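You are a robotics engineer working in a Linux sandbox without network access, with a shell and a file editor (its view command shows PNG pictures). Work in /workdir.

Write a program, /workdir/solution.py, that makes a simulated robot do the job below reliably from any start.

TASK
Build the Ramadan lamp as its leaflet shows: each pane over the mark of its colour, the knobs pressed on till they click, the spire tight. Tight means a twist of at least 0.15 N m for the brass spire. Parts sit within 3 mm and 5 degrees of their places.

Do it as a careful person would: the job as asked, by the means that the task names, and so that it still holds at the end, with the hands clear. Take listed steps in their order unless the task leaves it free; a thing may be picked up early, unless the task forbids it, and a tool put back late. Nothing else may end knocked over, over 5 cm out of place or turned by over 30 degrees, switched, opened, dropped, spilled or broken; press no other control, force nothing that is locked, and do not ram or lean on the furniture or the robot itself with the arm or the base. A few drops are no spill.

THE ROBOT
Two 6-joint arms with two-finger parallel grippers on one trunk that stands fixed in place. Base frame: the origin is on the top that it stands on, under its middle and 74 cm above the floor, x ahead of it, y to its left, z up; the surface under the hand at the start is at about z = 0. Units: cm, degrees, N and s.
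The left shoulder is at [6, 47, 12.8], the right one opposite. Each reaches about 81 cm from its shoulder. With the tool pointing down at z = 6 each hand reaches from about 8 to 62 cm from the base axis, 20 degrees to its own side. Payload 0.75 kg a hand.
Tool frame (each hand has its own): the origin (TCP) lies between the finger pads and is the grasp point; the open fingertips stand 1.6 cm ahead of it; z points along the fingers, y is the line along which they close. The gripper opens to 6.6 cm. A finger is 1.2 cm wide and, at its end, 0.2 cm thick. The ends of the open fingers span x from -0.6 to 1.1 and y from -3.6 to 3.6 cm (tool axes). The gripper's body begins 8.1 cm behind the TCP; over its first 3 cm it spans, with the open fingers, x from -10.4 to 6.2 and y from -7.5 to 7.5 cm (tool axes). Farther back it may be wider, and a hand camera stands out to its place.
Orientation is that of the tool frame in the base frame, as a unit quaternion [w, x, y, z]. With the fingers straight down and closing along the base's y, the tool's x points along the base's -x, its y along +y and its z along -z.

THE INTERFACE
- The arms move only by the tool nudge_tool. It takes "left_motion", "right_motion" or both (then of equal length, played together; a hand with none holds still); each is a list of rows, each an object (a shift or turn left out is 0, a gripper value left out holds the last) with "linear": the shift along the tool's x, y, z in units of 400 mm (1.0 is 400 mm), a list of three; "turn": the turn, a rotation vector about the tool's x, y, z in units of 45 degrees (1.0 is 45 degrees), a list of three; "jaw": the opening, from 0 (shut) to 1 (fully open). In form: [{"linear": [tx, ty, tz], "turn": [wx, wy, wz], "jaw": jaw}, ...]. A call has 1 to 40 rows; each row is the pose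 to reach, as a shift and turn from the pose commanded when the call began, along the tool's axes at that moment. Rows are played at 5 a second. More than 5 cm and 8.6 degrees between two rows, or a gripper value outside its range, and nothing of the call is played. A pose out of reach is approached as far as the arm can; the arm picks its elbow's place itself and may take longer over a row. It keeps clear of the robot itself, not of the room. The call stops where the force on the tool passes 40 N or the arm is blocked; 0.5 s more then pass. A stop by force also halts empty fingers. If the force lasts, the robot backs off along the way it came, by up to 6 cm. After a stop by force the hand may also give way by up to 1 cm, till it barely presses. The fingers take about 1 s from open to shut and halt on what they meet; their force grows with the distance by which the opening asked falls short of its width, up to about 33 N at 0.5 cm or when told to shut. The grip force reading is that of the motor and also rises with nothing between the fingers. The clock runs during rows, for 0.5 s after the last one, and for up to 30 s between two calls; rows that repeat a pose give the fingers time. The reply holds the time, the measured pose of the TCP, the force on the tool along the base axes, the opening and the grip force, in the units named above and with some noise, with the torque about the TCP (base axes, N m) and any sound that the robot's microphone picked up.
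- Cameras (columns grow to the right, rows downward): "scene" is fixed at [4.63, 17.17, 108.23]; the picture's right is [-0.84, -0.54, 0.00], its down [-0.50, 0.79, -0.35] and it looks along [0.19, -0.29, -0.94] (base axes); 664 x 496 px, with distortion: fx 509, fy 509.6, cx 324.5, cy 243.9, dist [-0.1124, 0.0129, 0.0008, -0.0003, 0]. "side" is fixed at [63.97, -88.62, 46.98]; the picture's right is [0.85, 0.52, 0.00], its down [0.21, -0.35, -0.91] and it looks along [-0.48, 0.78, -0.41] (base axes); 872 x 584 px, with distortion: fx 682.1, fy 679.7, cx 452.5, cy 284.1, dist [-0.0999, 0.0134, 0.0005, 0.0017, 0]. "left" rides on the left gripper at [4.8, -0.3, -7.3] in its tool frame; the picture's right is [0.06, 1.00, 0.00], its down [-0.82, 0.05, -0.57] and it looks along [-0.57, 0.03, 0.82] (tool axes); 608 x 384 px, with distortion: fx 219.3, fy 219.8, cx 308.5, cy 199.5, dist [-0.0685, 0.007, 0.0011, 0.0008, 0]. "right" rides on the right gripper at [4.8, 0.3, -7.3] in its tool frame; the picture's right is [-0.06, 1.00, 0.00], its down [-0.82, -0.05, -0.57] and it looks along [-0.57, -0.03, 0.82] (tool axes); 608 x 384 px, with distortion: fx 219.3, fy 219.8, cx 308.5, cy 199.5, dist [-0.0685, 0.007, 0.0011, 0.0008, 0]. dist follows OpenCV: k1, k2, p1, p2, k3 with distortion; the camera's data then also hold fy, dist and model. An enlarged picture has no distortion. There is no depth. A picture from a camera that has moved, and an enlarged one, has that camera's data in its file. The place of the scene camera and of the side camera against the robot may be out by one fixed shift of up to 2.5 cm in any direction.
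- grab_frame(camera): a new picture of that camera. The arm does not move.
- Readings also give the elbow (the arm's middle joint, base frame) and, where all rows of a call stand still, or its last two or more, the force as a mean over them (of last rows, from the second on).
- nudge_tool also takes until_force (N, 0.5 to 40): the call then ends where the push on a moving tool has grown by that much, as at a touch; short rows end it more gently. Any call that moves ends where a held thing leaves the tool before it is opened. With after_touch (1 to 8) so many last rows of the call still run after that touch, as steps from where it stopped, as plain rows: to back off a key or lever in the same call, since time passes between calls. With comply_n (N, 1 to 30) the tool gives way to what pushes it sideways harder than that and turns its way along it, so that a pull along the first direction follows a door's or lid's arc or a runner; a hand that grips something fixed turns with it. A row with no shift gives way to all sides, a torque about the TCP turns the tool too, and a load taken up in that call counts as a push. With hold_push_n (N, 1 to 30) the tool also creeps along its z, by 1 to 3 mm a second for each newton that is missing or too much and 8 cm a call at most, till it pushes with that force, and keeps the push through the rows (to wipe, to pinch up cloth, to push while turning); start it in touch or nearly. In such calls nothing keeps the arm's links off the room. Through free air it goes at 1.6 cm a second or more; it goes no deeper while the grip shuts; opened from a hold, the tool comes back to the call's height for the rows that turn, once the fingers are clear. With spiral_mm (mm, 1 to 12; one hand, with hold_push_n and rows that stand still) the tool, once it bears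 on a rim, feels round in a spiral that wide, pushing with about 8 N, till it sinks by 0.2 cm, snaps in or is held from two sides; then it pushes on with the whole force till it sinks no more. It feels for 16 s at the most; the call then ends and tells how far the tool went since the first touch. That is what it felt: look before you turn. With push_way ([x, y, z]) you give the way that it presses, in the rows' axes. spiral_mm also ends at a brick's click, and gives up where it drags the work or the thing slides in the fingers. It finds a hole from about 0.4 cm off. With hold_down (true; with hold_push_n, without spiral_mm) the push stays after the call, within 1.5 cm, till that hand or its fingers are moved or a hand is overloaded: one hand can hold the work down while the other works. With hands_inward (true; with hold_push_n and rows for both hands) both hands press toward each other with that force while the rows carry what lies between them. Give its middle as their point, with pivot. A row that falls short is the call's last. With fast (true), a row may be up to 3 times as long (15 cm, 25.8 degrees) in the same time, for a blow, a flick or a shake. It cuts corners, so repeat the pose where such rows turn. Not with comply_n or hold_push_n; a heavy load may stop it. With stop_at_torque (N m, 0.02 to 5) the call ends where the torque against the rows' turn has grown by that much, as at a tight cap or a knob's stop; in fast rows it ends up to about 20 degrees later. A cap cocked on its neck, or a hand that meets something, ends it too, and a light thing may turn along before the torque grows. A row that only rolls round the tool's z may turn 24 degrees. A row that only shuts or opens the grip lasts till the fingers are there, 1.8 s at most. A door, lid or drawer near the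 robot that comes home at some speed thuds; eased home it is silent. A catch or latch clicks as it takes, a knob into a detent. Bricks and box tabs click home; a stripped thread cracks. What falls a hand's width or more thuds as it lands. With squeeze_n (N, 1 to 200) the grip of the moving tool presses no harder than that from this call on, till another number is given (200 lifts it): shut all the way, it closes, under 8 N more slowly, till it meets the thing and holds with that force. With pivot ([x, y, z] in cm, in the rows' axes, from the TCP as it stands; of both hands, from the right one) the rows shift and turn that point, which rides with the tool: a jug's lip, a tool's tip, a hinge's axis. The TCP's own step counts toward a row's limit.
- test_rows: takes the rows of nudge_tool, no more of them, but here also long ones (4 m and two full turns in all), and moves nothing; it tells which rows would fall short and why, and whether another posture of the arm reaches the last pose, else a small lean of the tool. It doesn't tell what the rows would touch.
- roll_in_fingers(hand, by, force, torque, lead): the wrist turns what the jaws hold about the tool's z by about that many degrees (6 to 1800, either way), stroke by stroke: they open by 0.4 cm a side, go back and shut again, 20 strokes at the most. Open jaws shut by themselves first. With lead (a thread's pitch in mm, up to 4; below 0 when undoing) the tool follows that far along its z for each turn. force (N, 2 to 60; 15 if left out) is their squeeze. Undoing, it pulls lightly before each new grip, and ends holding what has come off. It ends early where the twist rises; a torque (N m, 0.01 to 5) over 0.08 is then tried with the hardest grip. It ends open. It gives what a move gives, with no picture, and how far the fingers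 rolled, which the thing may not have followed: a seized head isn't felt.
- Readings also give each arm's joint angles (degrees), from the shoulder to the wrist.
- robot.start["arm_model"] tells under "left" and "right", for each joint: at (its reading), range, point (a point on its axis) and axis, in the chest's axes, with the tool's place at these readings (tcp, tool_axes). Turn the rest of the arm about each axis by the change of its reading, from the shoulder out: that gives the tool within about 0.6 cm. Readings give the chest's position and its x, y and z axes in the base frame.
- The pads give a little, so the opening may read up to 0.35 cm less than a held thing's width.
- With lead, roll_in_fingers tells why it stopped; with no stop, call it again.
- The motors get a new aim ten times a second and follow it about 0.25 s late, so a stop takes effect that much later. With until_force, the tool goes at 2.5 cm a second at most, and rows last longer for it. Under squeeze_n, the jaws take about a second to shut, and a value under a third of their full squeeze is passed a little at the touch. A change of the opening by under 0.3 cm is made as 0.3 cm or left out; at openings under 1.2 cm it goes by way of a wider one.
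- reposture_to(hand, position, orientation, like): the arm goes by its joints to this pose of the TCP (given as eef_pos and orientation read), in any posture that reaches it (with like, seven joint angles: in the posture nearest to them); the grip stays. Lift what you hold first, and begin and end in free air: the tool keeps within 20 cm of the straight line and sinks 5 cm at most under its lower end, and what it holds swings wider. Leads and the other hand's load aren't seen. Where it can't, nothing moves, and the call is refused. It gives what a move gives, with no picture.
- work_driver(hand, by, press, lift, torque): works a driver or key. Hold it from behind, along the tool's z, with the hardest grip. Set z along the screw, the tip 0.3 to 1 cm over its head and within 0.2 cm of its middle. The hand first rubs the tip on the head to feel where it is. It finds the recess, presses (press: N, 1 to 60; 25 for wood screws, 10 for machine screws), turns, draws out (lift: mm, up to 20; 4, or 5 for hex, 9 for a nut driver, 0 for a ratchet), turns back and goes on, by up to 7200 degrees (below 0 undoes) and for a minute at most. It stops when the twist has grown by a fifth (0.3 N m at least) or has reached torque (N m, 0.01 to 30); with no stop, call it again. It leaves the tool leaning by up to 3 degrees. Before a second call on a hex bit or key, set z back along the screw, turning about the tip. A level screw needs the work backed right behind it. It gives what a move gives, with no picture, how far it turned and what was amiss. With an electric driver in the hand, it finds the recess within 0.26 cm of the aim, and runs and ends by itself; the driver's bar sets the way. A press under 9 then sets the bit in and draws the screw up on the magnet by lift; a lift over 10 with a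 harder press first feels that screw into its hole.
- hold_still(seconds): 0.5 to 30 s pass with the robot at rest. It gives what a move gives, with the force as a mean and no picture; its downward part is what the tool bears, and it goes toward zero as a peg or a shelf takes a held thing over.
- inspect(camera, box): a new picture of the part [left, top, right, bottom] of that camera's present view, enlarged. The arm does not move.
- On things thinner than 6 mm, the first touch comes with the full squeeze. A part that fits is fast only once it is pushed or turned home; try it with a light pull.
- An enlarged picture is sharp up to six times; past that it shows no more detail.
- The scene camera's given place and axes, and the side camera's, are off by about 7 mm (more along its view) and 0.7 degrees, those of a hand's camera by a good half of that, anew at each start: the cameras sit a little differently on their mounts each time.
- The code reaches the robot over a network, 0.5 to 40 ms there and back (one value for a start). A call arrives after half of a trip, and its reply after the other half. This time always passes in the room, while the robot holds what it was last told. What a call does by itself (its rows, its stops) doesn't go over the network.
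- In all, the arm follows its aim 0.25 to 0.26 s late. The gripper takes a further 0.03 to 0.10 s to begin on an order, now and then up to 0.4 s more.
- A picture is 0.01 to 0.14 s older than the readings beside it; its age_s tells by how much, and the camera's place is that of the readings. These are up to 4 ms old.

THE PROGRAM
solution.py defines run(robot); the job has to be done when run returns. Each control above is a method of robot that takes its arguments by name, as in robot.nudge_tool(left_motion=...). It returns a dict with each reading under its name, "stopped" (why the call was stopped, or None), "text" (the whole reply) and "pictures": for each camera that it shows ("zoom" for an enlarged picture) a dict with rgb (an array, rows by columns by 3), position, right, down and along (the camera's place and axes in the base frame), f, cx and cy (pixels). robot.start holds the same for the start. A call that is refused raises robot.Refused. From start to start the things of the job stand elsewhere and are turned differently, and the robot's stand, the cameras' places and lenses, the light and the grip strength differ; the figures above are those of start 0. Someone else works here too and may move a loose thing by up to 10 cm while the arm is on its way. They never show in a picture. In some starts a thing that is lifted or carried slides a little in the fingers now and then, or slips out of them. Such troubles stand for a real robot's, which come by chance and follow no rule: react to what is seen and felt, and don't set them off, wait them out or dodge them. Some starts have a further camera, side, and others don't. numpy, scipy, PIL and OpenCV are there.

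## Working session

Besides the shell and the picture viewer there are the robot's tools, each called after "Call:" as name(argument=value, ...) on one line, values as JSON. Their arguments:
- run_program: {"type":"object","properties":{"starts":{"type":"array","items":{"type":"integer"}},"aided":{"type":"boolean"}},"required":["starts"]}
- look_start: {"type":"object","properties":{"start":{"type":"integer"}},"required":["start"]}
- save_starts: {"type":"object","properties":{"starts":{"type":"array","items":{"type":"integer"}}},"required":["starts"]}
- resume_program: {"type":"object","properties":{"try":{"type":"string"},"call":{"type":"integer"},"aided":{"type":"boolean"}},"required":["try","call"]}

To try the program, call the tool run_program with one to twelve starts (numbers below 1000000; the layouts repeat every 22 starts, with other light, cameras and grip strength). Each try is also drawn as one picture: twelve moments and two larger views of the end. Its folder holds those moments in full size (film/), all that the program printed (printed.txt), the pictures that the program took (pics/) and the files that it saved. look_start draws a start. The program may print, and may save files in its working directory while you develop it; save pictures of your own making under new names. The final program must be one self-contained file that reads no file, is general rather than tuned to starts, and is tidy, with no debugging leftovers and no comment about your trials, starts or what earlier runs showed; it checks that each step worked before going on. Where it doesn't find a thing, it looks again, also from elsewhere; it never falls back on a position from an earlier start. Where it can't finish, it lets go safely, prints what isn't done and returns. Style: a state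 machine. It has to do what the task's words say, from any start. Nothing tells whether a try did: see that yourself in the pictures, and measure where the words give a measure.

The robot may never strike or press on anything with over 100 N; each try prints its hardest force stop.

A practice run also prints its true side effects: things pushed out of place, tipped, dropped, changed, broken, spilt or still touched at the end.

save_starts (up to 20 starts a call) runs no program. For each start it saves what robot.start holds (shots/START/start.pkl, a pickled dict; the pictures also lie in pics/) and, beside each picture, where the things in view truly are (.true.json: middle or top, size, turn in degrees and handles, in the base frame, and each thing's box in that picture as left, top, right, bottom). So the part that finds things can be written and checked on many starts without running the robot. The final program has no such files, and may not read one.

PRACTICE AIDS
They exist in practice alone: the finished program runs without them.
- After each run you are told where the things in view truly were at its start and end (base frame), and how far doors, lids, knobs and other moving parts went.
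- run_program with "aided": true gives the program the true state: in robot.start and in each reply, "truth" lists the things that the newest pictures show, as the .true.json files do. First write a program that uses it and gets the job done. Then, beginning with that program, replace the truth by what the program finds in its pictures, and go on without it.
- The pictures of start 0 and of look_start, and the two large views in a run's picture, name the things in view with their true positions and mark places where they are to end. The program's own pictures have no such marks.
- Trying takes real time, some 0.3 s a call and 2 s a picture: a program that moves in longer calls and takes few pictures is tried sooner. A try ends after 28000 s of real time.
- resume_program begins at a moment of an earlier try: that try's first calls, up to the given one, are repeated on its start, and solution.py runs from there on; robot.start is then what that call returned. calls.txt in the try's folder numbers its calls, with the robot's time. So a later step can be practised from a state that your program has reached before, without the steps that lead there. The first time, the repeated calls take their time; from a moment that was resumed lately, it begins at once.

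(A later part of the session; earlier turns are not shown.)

```bash
cd /workdir; cat src/i_skills.py
```

```text
from h_plan import *

# ------------------------------------------------------------------------------- handling the parts

RESTING = np.array([0.15, 0.15, 0.03, 1.0, 1.0, 3.0])  # doubts in cm and degrees: about a thing that rests,
IN_FINGERS = np.array([0.3, 0.08, 0.3, 0.8, 4.0, 1.0])  # about a thing in the fingers, along the tool's axes,
ARM_DOUBT = np.array([0.12, 0.12, 0.12, 0.25, 0.25, 0.3])  # and about where a calibrated arm is
COLLAR_PLAY = np.array([0.08, 0.08, 0.02, 0.1, 0.1, 0.6])  # on its pins
PITCH, TIGHT = 0.1, 0.15  # of the spire's thread, in cm and N m


class Lost(Setback):
    """A thing is not where it was believed to be."""

    def __init__(self, thing):
        super().__init__(f"the {thing.kind.name} is not where it was")
        self.thing = thing


def locate(bench, arm, thing, doubt, afresh=False):
    """Measures a resting thing with the arm's camera from where that is; gives how far its pose has changed."""
    shape, before = thing.kind.shape, thing.pose
    view = photograph(arm, thing.middle, shape.radius + 1.5 + doubt)
    others = bench.bodies(thing)
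    pose, fits = recognise(thing, [view], others, doubt, afresh)
    sighting, leeway = Sighting(view, shape, pose, others), min(0.15 * shape.radius, 0.9)
    if shape is not PANE:  # seen from above, its edges are too like those of the rack
        search_edges([sighting], shift(*carry(pose, shape.middle)), RESTING, [leeway, leeway, 0, 0, 0, 8], 3)
    note("locate", thing.kind.name, round(fits, 2), round(sighting.agreeing, 2), carry(sighting.pose, shape.middle), round(lean(sighting.pose)), view=view, bodies=[(shape, sighting.pose)])
    if fits < (0.3 if shape is PANE else 0.55):
        raise Lost(thing)
    thing.pose = sighting.pose
    bench.set_down(thing)
    return norm(thing.middle - carry(before, shape.middle))


def examine(bench, thing):
    """A close look at a thing from above, to see where and how it lies."""
    arm = min(bench.arms, key=lambda arm: norm(arm.shoulder[:3, 3] - thing.middle))
    bench.take_over(arm)
    bench.face(arm, thing, thing.kind.shape.radius + np.array([14, 18, 24]), [0, 12, 25, 40], lambda ways: 4 * ways[:, 2])
    locate(bench, arm, thing, 0.8, afresh=thing.kind.shape.radius < 3)


def sight(bench, arms, thing, seat, axes, doubt, limits):
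    """Measures a part and the lamp at its seat together, with the arms' cameras and in the first arm's reckoning.

    Gives the poses of the part and of the seat, and the share of the part's edges that the pictures bear out.
    """
    shape, base, hands = thing.kind.shape, bench.the(seat.base), bench.left.bodies + bench.right.bodies
    focus = (carry(bench.pose_of(seat), (0, 0, seat.entry)) + 2 * thing.middle) / 3
    landmarks = [(base, ())] + ([(bench.the(collar), (3,))] if seat.kind is knob else [])
    of_part, groups = [], []
    for arm, apart in zip(arms, ((), (2,))):
        close = photograph(arm, *((thing.middle, shape.radius + 1) if shape.radius > 3 else (focus, 3.4)))
        wide = photograph(arm, (base.middle + focus) / 2, base.kind.shape.radius + 1)
        of_part.append(Sighting(close, shape, thing.pose, bench.bodies(thing) + hands, (0, *apart)))
        groups.append([Sighting(view, *mark.body, bench.bodies(mark) + hands, (*own, 1, *apart))
                       for mark, own in landmarks for view in (close, wide)])
    of_lamp, first, last = sum(groups, []), groups[0][0], groups[-1][0]
    doubts = [(axes, doubt), (shift(*focus), 1.5 * ARM_DOUBT), (shift(*focus), ARM_DOUBT), (base.pose, COLLAR_PLAY)]
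    search_edges(of_lamp, base.pose, 1.5 * ARM_DOUBT, [1.5, 1.5, 0, 0, 0, 12], 2)
    for group in groups:
        if agreeing(group) < 0.7 and sum(sighting.points for sighting in group) > 120:
            search_edges(group, shift(*focus), 1.5 * ARM_DOUBT, [0.6, 0.6, 0.5, 0, 0, 0], 3)
    match_together(of_lamp, doubts, (0.2, *FINE))
    of_part[-1].pose = last.pose @ inv(first.pose) @ thing.pose
    search_edges(of_part, axes, doubt, limits)
    match_together(of_part + of_lamp, doubts, FINE)
    note("sight", thing.kind.name, six_of(inv(axes) @ of_part[0].pose @ inv(thing.pose) @ axes), "base", carry(first.pose @ inv(base.pose), focus) - focus,
         carry(last.pose @ inv(first.pose), focus) - focus, " ".join("%.2f/%d" % (s.agreeing, s.points) for s in of_part + of_lamp), sightings=of_part + of_lamp)
    if agreeing(of_lamp) < 0.45 and sum(sighting.points for sighting in of_lamp) > 100:
        raise Lost(base)
    if norm(carry(first.pose @ inv(base.pose), focus) - focus) > 0.35 and agreeing(of_lamp) > 0.65:
        bench.move_lamp(shift(*(first.pose - base.pose)[:2, 3]) @ bench.the(frame).pose)
    return of_part[0].pose, first.pose @ seat.place, agreeing(of_part)


def faces(arm, thing):
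    """Whether a thing lies in the part of the camera's picture above the fingers."""
    x, y, z = carry(inv(arm.tool @ arm.eye), thing.middle)
    return 5 < z < 45 and abs(x) < z and -0.8 * z < y < 0.3 * z


def watch(bench, arm, thing, seat):
    """Brings the other camera to where it sees this arm's part, and the seat, from the side."""
    other, across = bench.other(arm), arm.tool[:3, 1]
    bench.back_out(other)
    other.set_jaw(JAW)
    bench.face(other, thing, thing.kind.shape.radius + np.array([15, 20, 26, 33]), [50, 65, 80],
               lambda ways: np.minimum(abs(ways @ across), 0.8) - ways[:, 2], np.linspace(-seat.hover, 3, 4))


def close_in(bench, move):
    """Brings the open hand before a grip and has a last look; gives the grip's pose and the side from which it is taken."""
    arm, thing, grip = move.arm, move.thing, move.grip
    bench.take_over(arm, grip.opening)
    pose = thing.pose @ move.twin
    way = away(pose @ grip.pose)
    bench.come_to(arm, pose @ grip.pose, way, LOOK)
    if thing in bench.lamp:
        pose, move.place, _ = sight(bench, [arm], thing, move.seat, thing.pose, RESTING, [0.5, 0.5, 0, 0, 0, 0])
    elif locate(bench, arm, thing, 0.4) > 0.8:
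        raise Setback(f"the {thing.kind.name} has shifted")
    else:
        pose = thing.rest = thing.pose
    return pose @ move.twin @ grip.pose, way


def grasp(bench, move):
    """Shuts the fingers on a part that lies on the table or sits on its seat."""
    arm, thing, grip = move.arm, move.thing, move.grip
    tool, way = close_in(bench, move)
    reach = 0.8 + min(carry(thing.pose, thing.kind.shape.corners)[:, 2].max() - carry(tool, PAD)[2], 2.2)
    arm.step_to(shift(*way * (reach + 0.6)) @ tool, 1.2)
    left = arm.feed(tool, way, step=0.3, push=0.6)
    arm.ease(way)
    note("at grip", round(left, 2), arm.miss(tool, PAD), arm.force)
    if left > 0.5:
        raise Setback(f"the fingers do not get down beside the {thing.kind.name}")
    off = six_of(inv(arm.tool) @ tool)
    arm.set_jaw(0)
    note("width", arm.width)
    if not -0.45 < arm.width - grip.width < 0.25 or arm.width < 0.08:
        arm.set_jaw(grip.opening)
        raise Setback(f"the fingers have not got the {thing.kind.name}")
    arm.held, arm.grip = thing, motion(off * (1, 0, 1, 0, 1, 0)) @ inv(grip.pose)


def push_out(bench, thing):
    """Pushes a part that is hemmed in along the table with the shut fingers."""
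    arm, tool, stroke = plan_push(bench, thing)
    note("push", arm.side, round(180 - lean(tool)), stroke)
    bench.take_over(arm, 0)
    bench.come_to(arm, tool, UP, 2.5)
    if arm.feed(tool, step=0.3, push=0.5) > 0.5:
        raise Setback(f"the fingers do not get down behind the {thing.kind.name}")
    left = arm.feed(shift(*stroke) @ tool, -unit(stroke), step=0.5, push=0.8)
    note("pushed", round(left, 2), arm.force)
    arm.ease(-unit(stroke))
    thing.pose = shift(*unit(stroke) * max(norm(stroke) - left - 0.7, 0)) @ thing.pose
    arm.step_to(shift(*UP - 0.7 * unit(stroke)) @ arm.tool, 0.6)
    bench.back_out(arm)


def lift(bench, arm):
    arm.step_to(shift(z=1.5) @ arm.tool, 0.6)
    bench.back_out(arm)


def draw_off(arm, height):
    """Raises the held part out of its guide, unless it sticks there; gives whether it has come."""
    left = arm.feed(shift(z=height) @ arm.tool, -UP, step=0.4, push=0.8, steer=False)
    note("drawn", round(left, 2), arm.force)
    arm.ease(-UP)
    return left < 0.3


def let_go(arm, opening):
    arm.ease()
    thing, arm.held = arm.held, None
    thing.pose = arm.tool @ arm.grip
    arm.set_jaw(opening)
    arm.step_to(shift(z=1.2) @ arm.tool, 0.6)


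def put_down(bench, move):
    arm = move.arm
    tool = move.goal @ inv(arm.grip)
    bench.park(bench.other(arm))
    bench.come_to(arm, tool, UP, 1.5)
    arm.feed(tool, step=0.2, push=0.4, beyond=1.2)
    note("put", arm.miss(tool, PAD), arm.force)
    let_go(arm, move.grip.opening)
    move.thing.pose = shift(*(move.thing.pose - move.goal)[:2, 3]) @ move.goal
    bench.back_out(arm)


def centre_pane(arm):
    """Finds where the held pane's plane lies by its colour; seen edge-on, its edges are too like those of its grooves."""
    pose = arm.tool @ arm.grip
    view = photograph(arm, carry(pose, PANE.middle), PANE.radius + 1)
    pose, _ = match_outline(PANE, arm.held.kind.colour, pose, [view], 0.15 * np.eye(6)[Y], arm.tool, arm.bodies, (0.1, 0.06))
    note("centred", (inv(arm.tool) @ pose - arm.grip)[1, 3])
    arm.grip = inv(arm.tool) @ pose


def line_up(bench, move, arms):
    """Measures the held part against its seat; gives the pose of the tool at which it sits there."""
    arm, thing = move.arm, move.thing
    thing.pose = arm.tool @ arm.grip
    slide = [1.5, 0 if thing.kind.shape is PANE else 0.2, 1.5, 0, 30, 0]  # how far it may have slid in the fingers
    pose, place, seen = sight(bench, arms, thing, move.seat, arm.tool @ shift(*PAD - (0, 0, 0.6)), IN_FINGERS, slide)
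    if len(arms) > 1:
        if seen < 0.55:
            raise Setback(f"the {thing.kind.name} is not to be made out in the fingers")
        arm.grip = inv(arm.tool) @ pose
    move.place = place
    return place @ move.goal @ inv(arm.grip)


def feed_in(arm, seat, tool):
    """Lowers a part that is lined up into its guide and along that; gives how far it has stayed above its place."""
    foot = arm.grip[:3, 3]
    left = arm.feed(shift(z=seat.entry + 0.1) @ tool, point=foot, push=0.6)
    note("over", arm.miss(tool, foot), arm.force)
    if left < 0.5 and seat.kind is spire:
        arm.feed(tool, point=foot, step=0.1, steer=False, push=0.35)
    elif left < 0.5 and arm.feed(shift(z=max(seat.entry - 0.6, 0)) @ tool, point=foot, steer=False, push=0.7) < 0.25:
        note("in", round(arm.lead, 2), arm.miss(tool, foot), arm.force)
        arm.feed(tool, point=foot, step=0.4, steer=False, push=0.6, beyond=0.4)
    note("home", round(arm.lead, 2), arm.miss(tool, foot), arm.force)
    arm.ease()
    return arm.miss(tool, foot)[2]


def insert(bench, move):
    """Lines the held part up over its seat and feeds it in, till both cameras show that it may be let go."""
    arm, thing, seat = move.arm, move.thing, move.seat
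    arms, hover = [arm, bench.other(arm)], shift(z=seat.hover)
    goal = bench.pose_of(seat) @ move.goal
    bench.come_to(arm, goal @ inv(arm.grip), UP, max(seat.hover + 1.3, PIN_TOP + 1.5 - goal[2, 3]))
    if thing.kind.shape is PANE:
        centre_pane(arm)
    arm.step_to(hover @ line_up(bench, move, [arm]), 1.0)
    thing.pose = arm.tool @ arm.grip
    watch(bench, arm, thing, seat)
    near_enough = 0.6 if seat.kind is spire else max(0.45, seat.entry / 4)
    fed = False
    for attempt in range(8):
        tool = line_up(bench, move, arms)
        off = inv(move.place) @ arm.tool @ arm.grip
        note("off", six_of(inv(move.goal) @ off))
        if fed and off[2, 3] < near_enough and norm(off[:2, 3]) < 0.45:
            return
        rise = seat.hover - carry(off, thing.kind.shape.corners)[:, 2].min()
        if rise > 0.3 and not draw_off(arm, rise) and fed:
            return
        if attempt == 7 or not allowed(arm.solve(np.array([tool, hover @ tool]))).all():
            break
        tool = shift(*turn(Z, 137 * attempt)[:3, 0] * np.interp(attempt, [1, 5], [0, 0.2])) @ tool  # later tries go round about
        arm.step_to(hover @ tool, 0.6)
        fed = lean(off) < 4 and feed_in(arm, seat, tool) < near_enough + 0.1
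        if arm.clicked:
            return
    raise Setback(f"the {thing.kind.name} does not go in")


def press(arm, point, most):
    """Presses a knob straight down, at a point in the tool's axes, till it clicks.
    A light push is left on it, for the least pull takes it off again."""
    floor, added = carry(arm.tool, point)[2] - 0.5, 0
    while not arm.clicked and arm.force[2] < most and carry(arm.tool, point)[2] > floor and added < 1.6 * most:
        arm.bear_down(point, 3.5)
        added += 3.5
        if arm.force[2] > 21 and not arm.clicked:
            arm.sway(point, 6)
        note("press", round(carry(arm.tool, point)[2] - floor + 0.3, 2), arm.force, arm.width)
    if added > 9:
        arm.bear_down(point, 9 - added)


def press_on_tip(bench, move):
    """Presses a knob that is on its pin with a flank of the shut fingers, which cannot slip there."""
    arm, tip = move.arm, carry(inv(move.grip.pose), KNOB_TIP)
    tool = bench.pose_of(move.seat) @ move.twin @ move.grip.pose
    bench.take_over(arm, 0)
    bench.come_to(arm, tool, UP, 1.6)
    arm.clicked = False
    left = arm.feed(tool, point=tip, step=0.2, push=0.5, beyond=1.0)
    note("on tip", round(left, 2), arm.miss(tool, tip), arm.force)
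    if abs(left) < 0.8:
        press(arm, tip, 33)
    arm.ease()
    arm.step_to(shift(z=2) @ arm.tool, 0.6)
    bench.back_out(arm)


def roll_range(bench, arm):
    """The angles between which the last joint may turn where the hand is."""
    angles = fan(150, 15)
    q = np.c_[np.tile(arm.q[:5], (len(angles), 1)), angles]
    blocked = angles[gaps(arm, q, bench.obstacles(), arm.width)[1] < 0.5]
    return (blocked[blocked < arm.q[5]].max(initial=-165) + 15, blocked[blocked > arm.q[5]].min(initial=165) - 15)


def twist(arm, axis, end):
    """Turns the held spire about its rod till the last joint is at an angle; gives whether it is tight before that."""
    torques, ceiling = [0] * 4, (arm.tool @ arm.grip)[2, 3]
    while end - arm.q[5] > 7 and len(torques) < 45:
        pose = arm.tool @ arm.grip
        arm.step_to(shift(*axis, min(pose[2, 3], ceiling)) @ turn(Z, heading(pose[:3, 0]) - min(end - arm.q[5], 13)) @ inv(arm.grip))
        torques.append(abs(arm.torque[2]))
        note("twist", "%.2f" % torques[-1], (arm.tool @ arm.grip)[:3, 3] - (*axis, 24), arm.width, round(arm.force[2]))
        if max(torques[-4:]) > TIGHT + 0.1 and np.mean(torques[-4:]) > TIGHT:
            return True
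    return False


def screw(bench, move):
    """Turns the held spire down its thread, stroke by stroke; gives whether it has been tight in two grips running."""
    arm, axis, tight = move.arm, move.place[:2, 3], False
    bench.park(bench.other(arm))
    first, last = roll_range(bench, arm)
    height = min((arm.tool @ arm.grip - move.place)[2, 3], 0.5)
    for _ in range(16):
        arm.set_jaw(4.8)
        arm.adjust(np.eye(6)[5] * ((max(first, min(arm.q[5], last - 90)) if tight else first) - arm.q[5]))
        arm.grip = inv(move.grip.pose)
        arm.settle(shift(*axis, move.place[2, 3] + height) @ turn(Z, heading((arm.tool @ arm.grip)[:3, 0])) @ move.grip.pose, 0.08, PAD)
        arm.slacken()
        arm.set_jaw(0)
        if abs(arm.width - move.grip.width) > 0.45:
            raise Setback("the fingers have not got the spire")
        arm.bear_down(PAD, 3)
        begin, was_tight = arm.q[5], tight
        tight = twist(arm, axis, last)
        note("stroke", tight, round(arm.q[5] - begin))
        if tight and was_tight and arm.q[5] - begin < 80:
            return True
        height = max(0, height - PITCH * (arm.q[5] - begin) / 360)
    return False


def sits(bench, seat, height):
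    """Whether a part, as it was last measured, stands straight on its seat and less than a height above its place."""
    off = inv(bench.pose_of(seat)) @ seat.thing.pose
    within = abs(off[1, 3]) < 0.4 if seat.kind.shape is PANE else norm(off[:2, 3]) < 0.25  # a pane's sides are hidden
    return within and off[2, 3] < height and lean(off) < 4.5


def look_at_seat(bench, arm, seat):
    """Measures a part against its seat with both cameras, from new places if need be; gives whether it is there."""
    thing, other = seat.thing, bench.other(arm)
    for attempt in range(3):
        if attempt or not faces(other, thing):
            watch(bench, arm, thing, seat)
        if attempt or not faces(arm, thing):
            watch(bench, other, thing, seat)
        limits = [0.5, 0.5, 0.5 + attempt * seat.entry / 2, 6 * attempt, 6 * attempt, 0]
        pose, place, seen = sight(bench, [arm, other], thing, seat, thing.pose, RESTING * (1, 1, 5, 1, 1, 1), limits)
        note("seated", six_of(inv(place) @ pose), round(seen, 2))
        if seen > 0.55:
            thing.pose = bench.pose_of(seat) @ inv(place) @ pose
            return True
        bench.setbacks += 1
    return False


def pull_frame(bench, arm, grip, poses):
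    """Slides the frame along the table by one post."""
    lamp = bench.the(frame)
    bench.take_over(arm, 3.0)
    bench.come_to(arm, poses[0] @ grip, UP, 6)
    sighting = Sighting(photograph(arm, lamp.middle, 10), *lamp.body, bench.bodies(lamp))
    match_together([sighting], [(lamp.pose, 1.5 * ARM_DOUBT)])
    note("before pull", round(sighting.agreeing, 2))
    if sighting.agreeing < 0.55:
        raise Lost(lamp)
    arm.step_to(shift(z=3.8) @ poses[0] @ grip, 1.0)
    if arm.feed(poses[0] @ grip, step=0.5, push=0.6) > 0.5:
        raise Setback("the fingers do not get round the post")
    arm.set_jaw(0)
    note("post", arm.width)
    try:
        for pose in [*poses[2::2][:-1], poses[-1]]:
            arm.step_to(pose @ grip, 0.7)
            note("pull", arm.miss(pose @ grip, PAD), arm.force, arm.width)
    finally:
        pose = arm.tool @ inv(grip)
        bench.move_lamp(shift(*pose[:2, 3]) @ turn(Z, heading(pose[:3, 0])) @ inv(poses[0]) @ lamp.pose)
        arm.set_jaw(3.6)
    bench.back_out(arm)
```

```bash
cd /workdir; cat src/j_machine.py
```

```text
from i_skills import *

# ------------------------------------------------------------------------------- the state machine

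PATIENCE = 16  # setbacks in a row before the job is given up


class Builder:
    """Each state is a method that does one step and gives the next state."""

    def __init__(self, robot):
        self.bench = Bench(robot)
        self.marks = None  # how red each side's mark is
        self.pulls = 3  # how often the frame may yet be pulled
        self.haul = None  # the arm, the grip and the frame's poses for the next pull
        self.task = None  # the part to fetch, its seats and a mask of the ground to keep off
        self.move = None
        self.trouble = None
        self.last_seen = None  # the place of the thing that was lost last

    def run(self, state, refusal):
        while state and self.bench.setbacks <= PATIENCE:
            note("state", state.__name__, machine=self)
            try:
                state = state()
            except (Setback, refusal) as trouble:
                note("SETBACK", trouble)
                self.trouble, state = trouble, self.recover
                self.bench.setbacks += 1
        self.finish()

    def take_bearings(self):
        bench = self.bench
        views = bench.sweep()
        pose, close = calibrate(bench, spot_frame(views))
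        for view in views + close:
            view.place()
        self.marks = read_marks(views + close, pose)
        reddest = np.sort(self.marks)
        if reddest[3] - reddest[2] < 0.3:
            raise Setback("the marks cannot be read")
        bench.things = [Thing(frame, pose)]
        take_stock(bench, views)
        bench.steps = seats_of_lamp([red_pane if mark >= reddest[3] else green_pane for mark in self.marks])
        bench.setbacks = 0
        note("stock", self.marks, [(kind.name, bench.lacks(kind)) for kind in KINDS if bench.lacks(kind)])
        return self.choose

    def choose(self):
        """Decides what comes next."""
        bench = self.bench
        if any(arm.held for arm in bench.arms):
            return self.reconsider
        pull = self.pulls and all(thing.kind is not collar for thing in bench.lamp) and plan_pull(bench)
        if pull:
            *self.haul, in_the_way = pull
            in_the_way = [thing for thing in in_the_way if thing.setbacks < 2]
            if not in_the_way:
                return self.pull
            self.task = in_the_way[0], [], np.any([footprint(FRAME, pose, 3) for pose in self.haul[2][::2]], 0)
            return self.fetch
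        self.pulls = 0
        seats = next(filter(None, ([seat for seat in step if not seat.done] for step in bench.steps)), None)
        if not seats:
            return None
        if any(seat.thing for seat in seats):
            return self.check
        loose = [thing for thing in bench.loose if any(seat.kind is thing.kind for seat in seats)]
        if not loose:
            return self.search
        thing = min(loose, key=lambda thing: thing.setbacks)
        self.task = thing, [seat for seat in seats if seat.kind is thing.kind], False
        return self.fetch

    def pull(self):
        self.pulls -= 1
        self.task = None
        pull_frame(self.bench, *self.haul)
        return self.find_lamp

    def find_lamp(self):
        """Measures the frame anew, first where it should be, then round that place."""
        bench, lamp = self.bench, self.bench.the(frame)
        arm = min(bench.arms, key=lambda arm: (arm.held is not None, norm(arm.tool[:3, 3] - lamp.middle)))
        bench.take_over(arm)
        bench.face(arm, lamp, [28, 34], [15, 30])
        views, hidden = [photograph(arm, lamp.middle, 13)], [thing.body for thing in bench.lamp[1:]]
        sightings = [Sighting(views[0], *lamp.body, hidden)]
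        search_edges(sightings, lamp.pose, ARM_DOUBT * 2, [2, 2, 0, 0, 0, 15], 3)
        pose = sightings[0].pose
        note("lamp", six_of(pose), round(agreeing(sightings), 2), sightings=sightings)
        if agreeing(sightings) < 0.6:
            bench.haze[footprint(*lamp.body, 10)] = max(thing.middle[2] + thing.kind.shape.radius for thing in bench.things)
            views += bench.sweep(places_round(lamp.middle, 10))
            poses = spot_frame(views) @ SIXFOLD
            turned = abs(wrap(heading(poses[:, :3, 0]) - heading(lamp.pose[:3, 0])))
            pose = poses[np.argmax([read_marks(views, pose) @ self.marks for pose in poses] - turned / 200)]
            bench.haze[:] = 0
        bench.move_lamp(pose)
        return self.choose

    def search(self):
        """Looks for what is missing: round the place where it was last, all over the table, and then on its seat."""
        bench, near = self.bench, self.last_seen is not None
        views = bench.sweep(places_round(self.last_seen, 9) if near else WHOLE_TABLE)
        if not near:
            bench.things = [thing for thing in bench.things if thing in bench.lamp or thing.kind in FITTINGS]
        take_stock(bench, views)
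        self.last_seen = None
        missing = [kind.name for kind in KINDS if kind not in FITTINGS and bench.lacks(kind)]
        note("searched", near, missing)
        if missing and near:
            return self.search
        bench.haze[:] = 0
        seat = self.move and self.move.seat
        if seat and not seat.thing and seat.kind.name in missing:
            seat.thing = self.move.thing = Thing(seat.kind, bench.pose_of(seat))
            bench.things.append(seat.thing)
        elif missing:
            raise Setback(f"the {missing[0]} is not to be found")
        return self.choose

    def fetch(self):
        examine(self.bench, self.task[0])
        try:
            self.move = plan(self.bench, *self.task)
        except HemmedIn:
            return self.make_room
        note("move", self.move.arm.side, round(180 - lean(self.move.thing.pose @ self.move.twin @ self.move.grip.pose)), round(180 - lean((self.bench.pose_of(self.move.seat) if self.move.seat else np.eye(4)) @ self.move.goal @ self.move.grip.pose)), "seat" if self.move.seat else self.move.goal[:3, 3])
        grasp(self.bench, self.move)
        lift(self.bench, self.move.arm)
        return self.deliver

    def make_room(self):
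        self.bench.setbacks += 1
        self.task[0].setbacks += 1
        push_out(self.bench, self.task[0])
        return self.choose

    def reconsider(self):
        """Finds a new goal for a part that is in the fingers after a setback; now and then that is the table."""
        thing, seats, avoid = self.task
        self.move = plan(self.bench, thing, seats if thing.setbacks % 3 else [], avoid, self.move)
        note("move on", self.move.seat is not None)
        return self.deliver

    def deliver(self):
        move = self.move
        if not move.seat:
            put_down(self.bench, move)
            return self.choose
        move.arm.clicked = False
        insert(self.bench, move)
        return self.fasten

    def regrip(self):
        """Takes hold of a part that is on its seat: to tighten it, or to take it off and try again."""
        bench, seat = self.bench, self.move.seat
        self.move = plan_on_seat(bench, seat, seat.kind.grips)
        grasp(bench, self.move)
        if seat.kind is spire and sits(bench, seat, 0.6):
            return self.fasten
        if not draw_off(self.move.arm, seat.entry):
            raise Setback(f"the {seat.kind.name} sticks")
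        seat.thing = None
        lift(bench, self.move.arm)
        return self.deliver

    def fasten(self):
        """Presses a knob home or screws the spire tight, and lets the part go."""
        bench, move = self.bench, self.move
        arm, seat = move.arm, move.seat
        seat.thing = move.thing
        if seat.kind is knob:
            press(arm, arm.grip[:3, 3], 27)
        seat.fast = seat.kind is not spire or screw(bench, move)
        let_go(arm, move.grip.opening)
        seat.thing.pose = bench.pose_of(seat)
        bench.back_out(arm)
        return self.check

    def press_home(self):
        """Presses a knob again that is on its pin but has not clicked."""
        self.move = plan_on_seat(self.bench, self.move.seat, KNOB_PRESSES)
        press_on_tip(self.bench, self.move)
        return self.check

    def check(self):
        """A knob is home when it has clicked; the other parts are measured on their seats."""
        bench, arm, seat = self.bench, self.move.arm, self.move.seat
        self.task = seat.thing, [seat], False
        if seat.kind is knob and arm.clicked:
            return self.tick_off
        if not look_at_seat(bench, arm, seat):
            thing, seat.thing = seat.thing, None
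            raise Lost(thing)
        if seat.kind is not knob and seat.fast and sits(bench, seat, 0.12 if seat.kind is spire else 0.25):
            return self.tick_off
        self.trouble = f"the {seat.kind.name} is not home"
        note("SETBACK", self.trouble)
        bench.setbacks += 1
        return self.press_home if seat.kind is knob and sits(bench, seat, 0.6) else self.regrip

    def tick_off(self):
        bench, seat = self.bench, self.move.seat
        seat.thing.pose, seat.done, bench.setbacks = bench.pose_of(seat), True, 0
        for arm in bench.arms:
            arm.sore, arm.clicked = [], False
        return self.choose

    def recover(self):
        """Finds out where a setback has left things."""
        bench, lost = self.bench, getattr(self.trouble, "thing", None)
        if not bench.steps:
            return self.take_bearings
        for arm in bench.arms:
            arm.sore.append(arm.q)
            if arm.held and arm.clicked:
                self.move.seat.thing = arm.held
            arm.ease()
            if arm.held in bench.lamp:
                let_go(arm, self.move.grip.opening)
                self.move.thing.pose = bench.pose_of(self.move.seat)
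            elif arm.held and (isinstance(self.trouble, Dropped) or arm.width < 0.08):
                lost, arm.held = arm.held, None
                lost.pose = arm.tool @ arm.grip
        if self.task:
            self.task[0].setbacks += 1
        if lost in bench.lamp:
            self.pulls = 2
            return self.find_lamp
        if lost:
            bench.forget(lost)
            self.last_seen = lost.middle
            return self.search
        return self.choose

    def finish(self):
        """Puts down what is still held, takes the hands away and tells what is not done."""
        bench = self.bench
        for arm in sorted(bench.arms, key=lambda arm: arm.held is None):
            for attempt in range(4):
                try:
                    if arm.held:
                        put_down(bench, replace(self.move, goal=arm.held.rest) if attempt > 1 and arm.held.rest is not None
                                 else plan(bench, arm.held, begun=self.move))
                    bench.park(arm)
                    break
                except (Setback, arm.robot.Refused) as trouble:
                    self.trouble = trouble
        left = [seat.kind.name for seat in bench.seats if not seat.done]
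        if left or not bench.steps:
            print(f"Not done: {', '.join(left) or 'everything'} ({self.trouble}).")
        else:
            print("The lamp is built.")


def run(robot):
    builder = Builder(robot)
    builder.run(builder.take_bearings, robot.Refused)
```

```bash
cd /workdir; cat src/h_plan.py src/e2_things.py
```

```text
from g_survey import *

# -------------------------------------------------------------------------------- choosing grips

LOOK = 4.5  # how far from a grip the hand stops for a last look
HOP = 5.0  # the cost of putting a part down and gripping it anew


def away(tool):
    """The direction from which the open hand comes to a grip."""
    return unit(UP - tool[..., :3, 2])


def lift_needed(kind, pose, obstacles):
    """How far a part has to be lifted from a pose to have room to travel."""
    lifts = np.arange(1, 22, 0.5)
    points = carry(shift(z=lifts) @ pose, kind.shape.skin(1.0))
    return lifts[np.argmax((obstacles.gap(points) >= ROOM) & (points[..., 2].min(-1) >= 3))] + 0.3


def soreness(arm, q):
    """A cost for postures that are like those in which steps have failed."""
    return 3 * np.sum(abs(q[:, None] - np.reshape(arm.sore, (-1, 6))).max(-1) < 20, 1)


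def grip_costs(arm, kind, poses, lifts, obstacles, final=False):
    """The cost of each grip on a part at each of these poses, in each of the part's twin turns."""
    tools = poses[:, None, None] @ kind.twins @ np.array([grip.pose for grip in kind.grips])[:, None]
    costs = np.full(tools.shape[:3], np.inf)
    sound = (abs(tools[..., 2, 1]) < 0.12) & (tools[..., 2, 2] < 0.05) & (carry(tools, PAD)[..., 2] > 0)
    for number, grip in enumerate(kind.grips):
        which, twin = np.nonzero(sound[:, number] & (grip.final or not final))
        tool = tools[which, number, twin]
        stations = [tool, shift(*away(tool).T * LOOK) @ tool, shift(z=np.asarray(lifts)[which]) @ tool]
        q = arm.solve(np.array(stations))
        keep = np.flatnonzero(allowed(q).all(0) & np.all(np.ptp(q, axis=0) < 60, -1) & (off_turret(arm, tool) > -0.5))
        tips, body = gaps(arm, q[0, keep], obstacles, grip.opening)
        tips, body, keep = (values[(tips >= 0.05) & (body >= 0.8)] for values in (tips, body, keep))
        free = np.minimum(*gaps(arm, q[1, keep], obstacles, grip.opening)) >= 0.5
        margin = np.minimum(q[:, keep] - LOWEST, HIGHEST - q[:, keep]).min((0, 2), initial=99)
        cost = (grip.cost + ((180 - lean(tool[keep])) / 50) ** 2 + 3 * np.maximum(0.3 - tips, 0) + 0.7 * (MARGINS[-1] - body)
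                + np.maximum(1 - margin / 15, 0) ** 2 + abs(q[0, keep, 5]) / 500
                + 1.5 * np.maximum(0.7 - off_turret(arm, tool[keep]), 0) + soreness(arm, q[0, keep]))
        costs[which[keep[free]], number, twin[keep[free]]] = cost[free]
    return costs


def can_grip(bench, kind, pose, obstacles):
    """Whether either hand has a fair grip on a part at a pose."""
    lifts = [lift_needed(kind, pose, obstacles)]
    return any(grip_costs(arm, kind, pose[None], lifts, obstacles).min() < 4.5 for arm in bench.arms)


def free_spots(bench, thing, avoid):
    """Places on the table with the most room, at which a thing may be put down."""
    room, points = bench.room(thing, avoid=avoid), map_points()
    reach = np.min([norm(points - arm.shoulder[:2, 3]) for arm in bench.arms], 0)
    merit = np.where((room > thing.kind.shape.radius + 1.2) & (reach < 52) & (points[..., 0] > 4), np.minimum(room, 10), -99)
    merit -= 0.12 * norm(points - (24, 0))
    spots = []
    while merit.max() > -50 and len(spots) < 14:
        spots.append(points[np.unravel_index(merit.argmax(), CELLS)])
        merit[norm(points - spots[-1]) < 9] = -99
    return spots


@dataclass
class Move:
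    """One grip on a thing: it is taken at one of its twin poses and let go at another pose."""
    arm: Arm
    thing: Thing
    grip: Grip
    twin: np.ndarray
    goal: np.ndarray  # in the axes of the seat, if there is one
    seat: Seat
    place: np.ndarray = None  # the seat's pose as this arm's camera saw it last


class HemmedIn(Setback):
    """There is no room for the fingers round a part."""


def plan(bench, thing, seats=(), avoid=False, begun=None):
    """The first move on the cheapest way to one of the seats or, with none given, to a spot off the mask avoid.

    A move that is begun goes on in the grip that the fingers have now.
    """
    kind, obstacles = thing.kind, bench.obstacles(thing)
    if begun:
        kind = replace(kind, grips=[replace(begun.grip, pose=inv(begun.arm.grip)), *kind.grips])

    def costs_at(poses, final=False):
        lifts = [lift_needed(kind, pose, obstacles) for pose in poses]
        return np.array([grip_costs(arm, kind, np.array(poses), lifts, obstacles, final) for arm in bench.arms]).swapaxes(0, 1)

    def links(here, there):
        return (here.min(-1)[:, None] + there.min(-1)).min((2, 3))

    goals, start = [bench.pose_of(seat) for seat in seats], costs_at([thing.pose])
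    start += bench.whims(start.shape[:3] + (1,))
    if begun:
        start[:] = np.inf
        start[0, bench.arms.index(begun.arm), 0, 0] = 0
    if not np.isfinite(start).any():
        raise HemmedIn(f"there is no room to grip the {kind.name}")
    ends = costs_at(goals, True) if seats else start[:0]
    onward = np.zeros(len(seats))
    if links(start, ends).min(initial=np.inf) > HOP + 4:
        rests = [rest for rest in kind.rests if rest is kind.rests[0] or lean(rest.pose) < 1]
        stops = [shift(*spot) @ turn(Z, yaw) @ rest.pose for spot in free_spots(bench, thing, avoid)
                 for rest in rests for yaw in rest.few_yaws if kind.shape is not PANE]
        stops += [thing.rest] if begun and thing.rest is not None else []
        if stops:
            costs = costs_at(stops)
            further = HOP + norm(np.array(stops)[:, :2, 3] - (24, 0)) / 25 + (links(costs, ends).min(1) if seats else 0)
            further = np.minimum(further, HOP + (links(costs, costs) + further).min(1))
            goals, ends, onward = goals + stops, np.concatenate([ends, costs]), np.concatenate([onward, further])
    ends += bench.whims(ends.shape)
    totals = start.min(-1) + ends.min(-1) + onward[:, None, None]
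    if not np.isfinite(totals).any():
        raise Setback(f"there is no way to bring the {kind.name} to its place")
    goal, arm, grip = np.unravel_index(totals.argmin(), totals.shape)
    plan.cost = totals.min()
    first, last = kind.twins[start[0, arm, grip].argmin()], kind.twins[ends[goal, arm, grip].argmin()]
    goal, seat = (last, seats[goal]) if goal < len(seats) else (goals[goal] @ last, None)
    return Move(bench.arms[arm], thing, kind.grips[grip], first, goal, seat)


def plan_on_seat(bench, seat, choice):
    """The best of a choice of grips on a part that is on its seat."""
    thing, obstacles = seat.thing, bench.obstacles(seat.thing)
    costs = np.array([grip_costs(arm, replace(thing.kind, grips=choice), thing.pose[None], [seat.hover + 1.3], obstacles, True)[0]
                      for arm in bench.arms])
    if not np.isfinite(costs).any():
        raise Setback(f"there is no room to get at the {thing.kind.name}")
    arm, grip, twin = np.unravel_index(np.argmin(costs + bench.whims(costs.shape)), costs.shape)
    twin = thing.kind.twins[twin]
    return Move(bench.arms[arm], thing, choice[grip], twin, twin, seat)


def plan_push(bench, thing):
    """How to push a part that is hemmed in toward where it can be gripped: (arm, the tool's first pose, its stroke)."""
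    kind, room, lengths = thing.kind, bench.room(thing), np.arange(17)
    with_it, without_it = bench.obstacles(), bench.obstacles(thing)
    aside, height, yaw, slant, roll = grid([-0.4, 0, 0.4], [0.6, 0.85], fan(90, 30), [0, 12, 24, 40], np.arange(0, 360, 30))
    postures = shift(0, aside, height) @ turn(Z, yaw) @ turn(Y, 180 - slant) @ turn(Z, roll - yaw) @ shift(*-PAD)
    postures, merits = (values[(slant > 0) | (yaw == 0)] for values in (postures, (slant / 50) ** 2 + abs(aside) + 2 * height))
    options = []
    for bearing in np.arange(0, 360, 15):
        course = turn(Z, heading(thing.pose[:3, 2]) + bearing)
        way = course[:3, 0]
        spare = room[cells(thing.middle + np.outer(lengths, way))]
        passable = lengths[np.logical_and.accumulate(spare > min(spare[0], kind.shape.radius) - 0.3)]
        needed = next((n for n in passable[2:-2:3] if can_grip(bench, kind, shift(*n * way) @ thing.pose, without_it)), 0)
        behind = ((carry(thing.pose, kind.shape.corners) - thing.middle) @ way).min() - 1.0
        for arm in bench.arms if needed else ():
            tools = shift(*thing.middle[:2], thing.support) @ course @ shift(behind) @ postures
            costs = merits + needed / 5 + 2 * abs(np.sin(np.radians(bearing)))
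            for ahead, above in [(0, 0), (0, 3)] + [(n, 0) for n in np.arange(1.5, needed + 3.5, 1.5)]:
                station = shift(*ahead * way + above * UP) @ tools
                q = arm.solve(station)
                good = allowed(q) & (off_turret(arm, station) > -0.5)
                tips, body = gaps(arm, q[good], without_it if ahead else with_it, 0)
                costs = costs[good] + np.maximum(0.4 - tips, 0) + 0.05 * (MARGINS[-1] - body) + soreness(arm, q[good]) / 5
                tools, costs = (values[(tips >= 0.05) & (body >= 0.8)] for values in (tools[good], costs))
                if ahead > 2 and len(tools):
                    options.append((costs.min() + max(needed + 2 - ahead, 0), arm, tools[costs.argmin()], ahead * way))
    if not options:
        raise Setback(f"there is no way to get at the {kind.name}")
    return min(options, key=lambda option: option[0])[1:]


# -------------------------------------------------------------------------- a site for the frame

POST_GRIPS = [shift(6.32, 0, 11.2) @ turn(Z, side) @ turn(Y, 180) @ shift(-PAD[0]) for side in (90, -90)]


def trail(pose, bearing, length):
    """The poses of the frame as the post on its x axis is pulled along a straight line, for each cm."""
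    steps = np.arange(length + 1)
    lag = 2 * np.degrees(np.arctan(np.tan(np.radians(bearing) / 2) * np.exp(-steps / PIN_CIRCLE)))
    return pose @ shift(PIN_CIRCLE) @ turn(Z, bearing) @ shift(steps) @ turn(Z, -lag) @ shift(-PIN_CIRCLE)


def site_faults(bench, places):
    """By how many cm places of the frame are too far from the arm that fetches the panes, and from the other arm."""
    panes = np.mean([thing.middle for thing in bench.loose if thing.kind.shape in (PANE, RACK)] or [UP], 0)
    near, far = sorted((arm.shoulder[:2, 3] for arm in bench.arms), key=lambda shoulder: norm(shoulder - panes[:2]))
    return (np.maximum(norm(places - near) - 44.5, 0) + 0.5 * np.maximum(norm(places - far) - 56, 0)
            + np.maximum(14 - places[..., 0], 0))


def plan_pull(bench):
    """How best to draw the frame within reach: (arm, grip, its poses, the loose things in the way), or None."""
    lamp = bench.the(frame)
    if site_faults(bench, lamp.pose[:2, 3]) < 1.5:
        return None
    loose = [thing for thing in bench.loose if thing.kind in (candle, knob, spire, blue_bead, white_bead)]
    room = bench.room(*bench.lamp, *loose)
    rim = hexagon([(7.4, 0)])[0]
    rim = np.vstack([rim, (rim + np.roll(rim, 1, 0)) / 2])
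    obstacles, options = bench.obstacles(*bench.lamp), []
    for corner, bearing in itertools.product(SIXFOLD, fan(60, 10)):
        poses = trail(lamp.pose @ corner, bearing, 30)
        spare = room[cells(carry(poses, rim))].min(1)
        local = np.array([carry(inv(poses), thing.middle)[:, :2] for thing in loose]).reshape(-1, len(poses), 2)
        distance = (local @ SIXFOLD[:, :2, 1].T).max(-1) - 7.4 - np.reshape([min(t.kind.shape.radius, 2) for t in loose], (-1, 1))
        hit = np.logical_or.accumulate(distance < np.minimum(0.8, distance[:, :1] - 0.1), 1)
        cost = (site_faults(bench, poses[:, :2, 3]) + 1.2 * hit.sum(0) + 0.4 * np.sum((distance < 3) & ~hit, 0)
                + 0.04 * np.arange(len(poses)) + abs(bearing) / 60 + 0.3 * np.maximum(2.5 - spare, 0))
        cost[np.logical_or.accumulate(spare < min(1.0, spare[0] - 0.2))] = np.inf
        for arm, grip in itertools.product(bench.arms, POST_GRIPS):
            q = arm.solve(np.array([poses @ grip, shift(z=7) @ poses @ grip]))
            good = allowed(q).all(0) & (abs(np.diff(q[0, :, 5], prepend=q[0, 0, 5])) < 40) & np.isfinite(cost)
            good[good] = np.minimum(*gaps(arm, q[0, good], obstacles, 3)) > 0.7
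            last = np.where(np.logical_and.accumulate(good), cost, np.inf).argmin()
            if last > 1:
                options.append((cost[last], arm, grip, poses[:last + 1], [t for t, h in zip(loose, hit[:, last]) if h]))
    if not options:
        return None
    _, arm, grip, poses, in_the_way = min(options, key=lambda option: option[0])
    if site_faults(bench, poses[-1, :2, 3]) > site_faults(bench, lamp.pose[:2, 3]) - 0.7:
        return None
    for thing in loose:
        if thing not in in_the_way and norm((thing.middle - poses[-1, :3, 3])[:2]) < 18:
            afterward = Obstacles(bench.ground, bench.bodies(*bench.lamp, thing) + [(LAMP_BODY, poses[-1])])
            if not can_grip(bench, thing.kind, thing.pose, afterward):
                in_the_way.append(thing)
    return arm, grip, poses, in_the_way
from e_room import *

# ------------------------------------------------------------------------------------------ things


class Rest:
    """One way in which a shape lies on a flat top."""

    def __init__(self, shape, level, tipped=np.eye(4), yaws=(0, 0)):
        """level is the height at which it is looked for, yaws the range of turns that look different."""
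        corners = carry(tipped, shape.corners)
        self.pose = shift(*-carry(tipped, shape.middle)[:2], -corners[:, 2].min()) @ tipped
        self.shape, self.level = shape, level
        step = min(20, np.degrees(0.5 / shape.radius))
        self.yaws = np.linspace(*yaws, int(np.ptp(yaws) / step) + 1, endpoint=False)
        self.few_yaws = np.linspace(*yaws, int(np.ptp(yaws) / 61) + 1, endpoint=False)

    def stencil(self, yaw):
        """Weights for the map's cells: positive within the shape, negative round it."""
        points = carry(turn(Z, yaw) @ self.pose, self.shape.skin(0.14))
        half = int(norm(points[:, :2]).max() / CELL) + 7
        inside = np.zeros((2 * half + 1,) * 2, np.float32)
        inside[tuple(np.round(points[points[:, 2] > self.level - 0.1, :2].T / CELL).astype(int) + half)] = 1
        ring = cv2.dilate(inside, disc(1.0)) - cv2.dilate(inside, disc(0.2))
        return inside / inside.sum() - ring / ring.sum()


@dataclass(eq=False)
class Grip:
    pose: np.ndarray  # of the tool in the part's axes
    width: float
    opening: float
    cost: float
    final: bool  # whether the part may be fitted in this grip


def grips(point, depth, width, tilts, axes=(np.eye(4),), plays=(1.3, 0.6), cost=0.0, final=180):
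    """Grips that close along the y of the axes and lean about it, the fingertips reaching depth past the point."""
    return [Grip(shift(*point) @ base @ turn(Y, 180 + tilt) @ shift(-PAD[0], 0, depth - PAD[2]), width, width + play,
                 cost + (play < 1), abs(tilt) <= final) for base in axes for tilt in tilts for play in plays]


def fan(widest, step):
    return np.arange(-widest, widest + 1, step)


@dataclass(eq=False)
class Kind:
    name: str
    shape: Shape
    colour: str
    rests: list
    twins: np.ndarray = None  # the turns that leave it as it was
    grips: list = None
    count: int = 1


@dataclass(eq=False)
class Thing:
    kind: Kind
    pose: np.ndarray
    setbacks: int = 0
    rest: np.ndarray = None  # its pose when it was last picked up

    @property
    def middle(self):
        return carry(self.pose, self.kind.shape.middle)

    @property
    def support(self):
        """The height of its lowest point."""
        return carry(self.pose, self.kind.shape.corners)[:, 2].min()

    @property
    def body(self):
        return self.kind.shape, self.pose


def kind_of(name, shape, colour, rests, *more, **options):
    return Kind(name, shape, colour, [Rest(shape, *rest) for rest in rests], *more, **options)


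UPRIGHT, LYING = np.eye(4), turn(Y, 90)
ROUND, SIXFOLD, TWOFOLD = (turn(Z, np.arange(0, 360, step)) for step in (15, 60, 180))
PANE_RESTS = [(8.4, UPRIGHT, (0, 180)), (0.2, turn(X, 90), (0, 180))]
KNOB_TIP = (0, 0, 2.4)
KNOB_PRESSES = [Grip(shift(*KNOB_TIP) @ turn(Y, 180 + tilt) @ shift(-flank), 0, 0, 0, True)  # with a flank of the shut fingers
                for tilt, flank in ((63, -0.79), (-69, 1.27))]
PANE_GRIPS = grips((0, 0, 7.9), 1.0, 0.3, fan(30, 10), plays=[1.8])

leaflet = kind_of("leaflet", LEAFLET, "white", [(0, UPRIGHT, (-20, 20))])
frame = kind_of("frame", FRAME, "brass", [(2.0, UPRIGHT, (0, 60))])
rack = kind_of("rack", RACK, "wood or glass", [(1.1, UPRIGHT, (0, 180))])
board = kind_of("board", BOARD, "wood", [(1.1, UPRIGHT, (0, 180))])
candle = kind_of("candle", CANDLE, "white", [(6.3,), (1.5, LYING, (0, 360))], ROUND,
                 grips((0, 0, 6), 0.9, 3, fan(75, 15)))
red_pane = kind_of("red pane", PANE, "red", PANE_RESTS, TWOFOLD, PANE_GRIPS, count=3)
green_pane = kind_of("green pane", PANE, "green", PANE_RESTS, TWOFOLD, PANE_GRIPS, count=3)
collar = kind_of("collar", COLLAR, "brass", [(0.5, UPRIGHT, (0, 60))], SIXFOLD,
                 grips((0, 5.65, 0.55), 0.35, 2.5, fan(20, 10), TWOFOLD))
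knob = kind_of("knob", KNOB, "brass", [(0.65, LYING, (0, 360)), (1.1,)], ROUND,
               grips((0, 0, 1.0), 0.38, 1.3, fan(120, 15), final=75)
               + grips((0, 0, 1.2), 0.42, 2.4, fan(20, 20), turn(X, [90, -90]), cost=2, final=-1)
               + grips((0, 0, 0.75), 0.38, 1.55, [-110, -90, -70, 70, 90, 110], turn(X, [30, -30]), [1.3, 0.7], 3, -1), count=6)
dome = kind_of("dome", DOME, "brass", [(2.0, UPRIGHT, (0, 60)), (4.5, turn(Y, 114.6) @ turn(Z, 30), (0, 360))], SIXFOLD,
               grips((0, 0, 6.45), 0.6, 2.2, fan(70, 10), turn(Z, [0, 15, 30, 45]), plays=[1.5]))
blue_bead = kind_of("blue bead", BLUE_BEAD, "blue", [(1.1,), (1.5, LYING, (0, 360))], ROUND,
                    grips((0, 0, 1.1), 0.55, 3, fan(90, 15)))
white_bead = kind_of("white bead", WHITE_BEAD, "white", [(0.8,), (1.1, LYING, (0, 360))], ROUND,
                     grips((0, 0, 0.8), 0.42, 2.2, fan(90, 15)))
spire = kind_of("spire", SPIRE, "brass", [(1.25, LYING, (0, 360)), (1.1, turn(Y, 112.5), (0, 360)), (1.0,)], ROUND,
                grips((0, 0, 0.76), 0.48, 2.5, np.outer([1, -1], [18, 34, 38, 52, 56, 72, 90, 112]).ravel(), final=-1)
                + grips((0, 0, 0.76), 0.35, 2.5, [0]))
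FITTINGS = leaflet, board, rack
KINDS = leaflet, frame, collar, dome, board, rack, red_pane, green_pane, candle, spire, blue_bead, white_bead, knob


@dataclass(eq=False)
class Seat:
    """The place of a part on the part that guides it."""
    kind: Kind
    base: Kind
    place: np.ndarray
    entry: float  # how far above its place the part meets its guide
    clear: float = 0.0  # and how far above it things that stand beside its way
    thing: Thing = None  # the part that sits there
    fast: bool = False  # whether it has been pressed or screwed on, if it has to be
    done: bool = False

    @property
    def hover(self):
        """How far above its place the part is lined up."""
        return max(self.entry, self.clear) + 0.7


def seats_of_lamp(pane_kinds):
    """The leaflet's steps in their order; within a step the order is free."""
    return [[Seat(candle, frame, shift(z=DECK), 1.26)],
            [Seat(kind, frame, side @ shift(0, PANE_PLANE, DECK), POST_TOP - DECK, PIN_TOP - DECK)
             for kind, side in zip(pane_kinds, SIXFOLD)],
            [Seat(collar, frame, shift(z=POST_TOP), PIN_TOP - POST_TOP)],
            [Seat(knob, frame, corner @ shift(PIN_CIRCLE, 0, POST_TOP + 1), 0.9) for corner in SIXFOLD],
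            [Seat(dome, collar, shift(z=0.3), 0.7, 2.0)],
            [Seat(blue_bead, dome, shift(z=7.2), 4.5)],
            [Seat(white_bead, dome, shift(z=9.4), 2.3)],
            [Seat(spire, dome, shift(z=11), 0.7)]]
```

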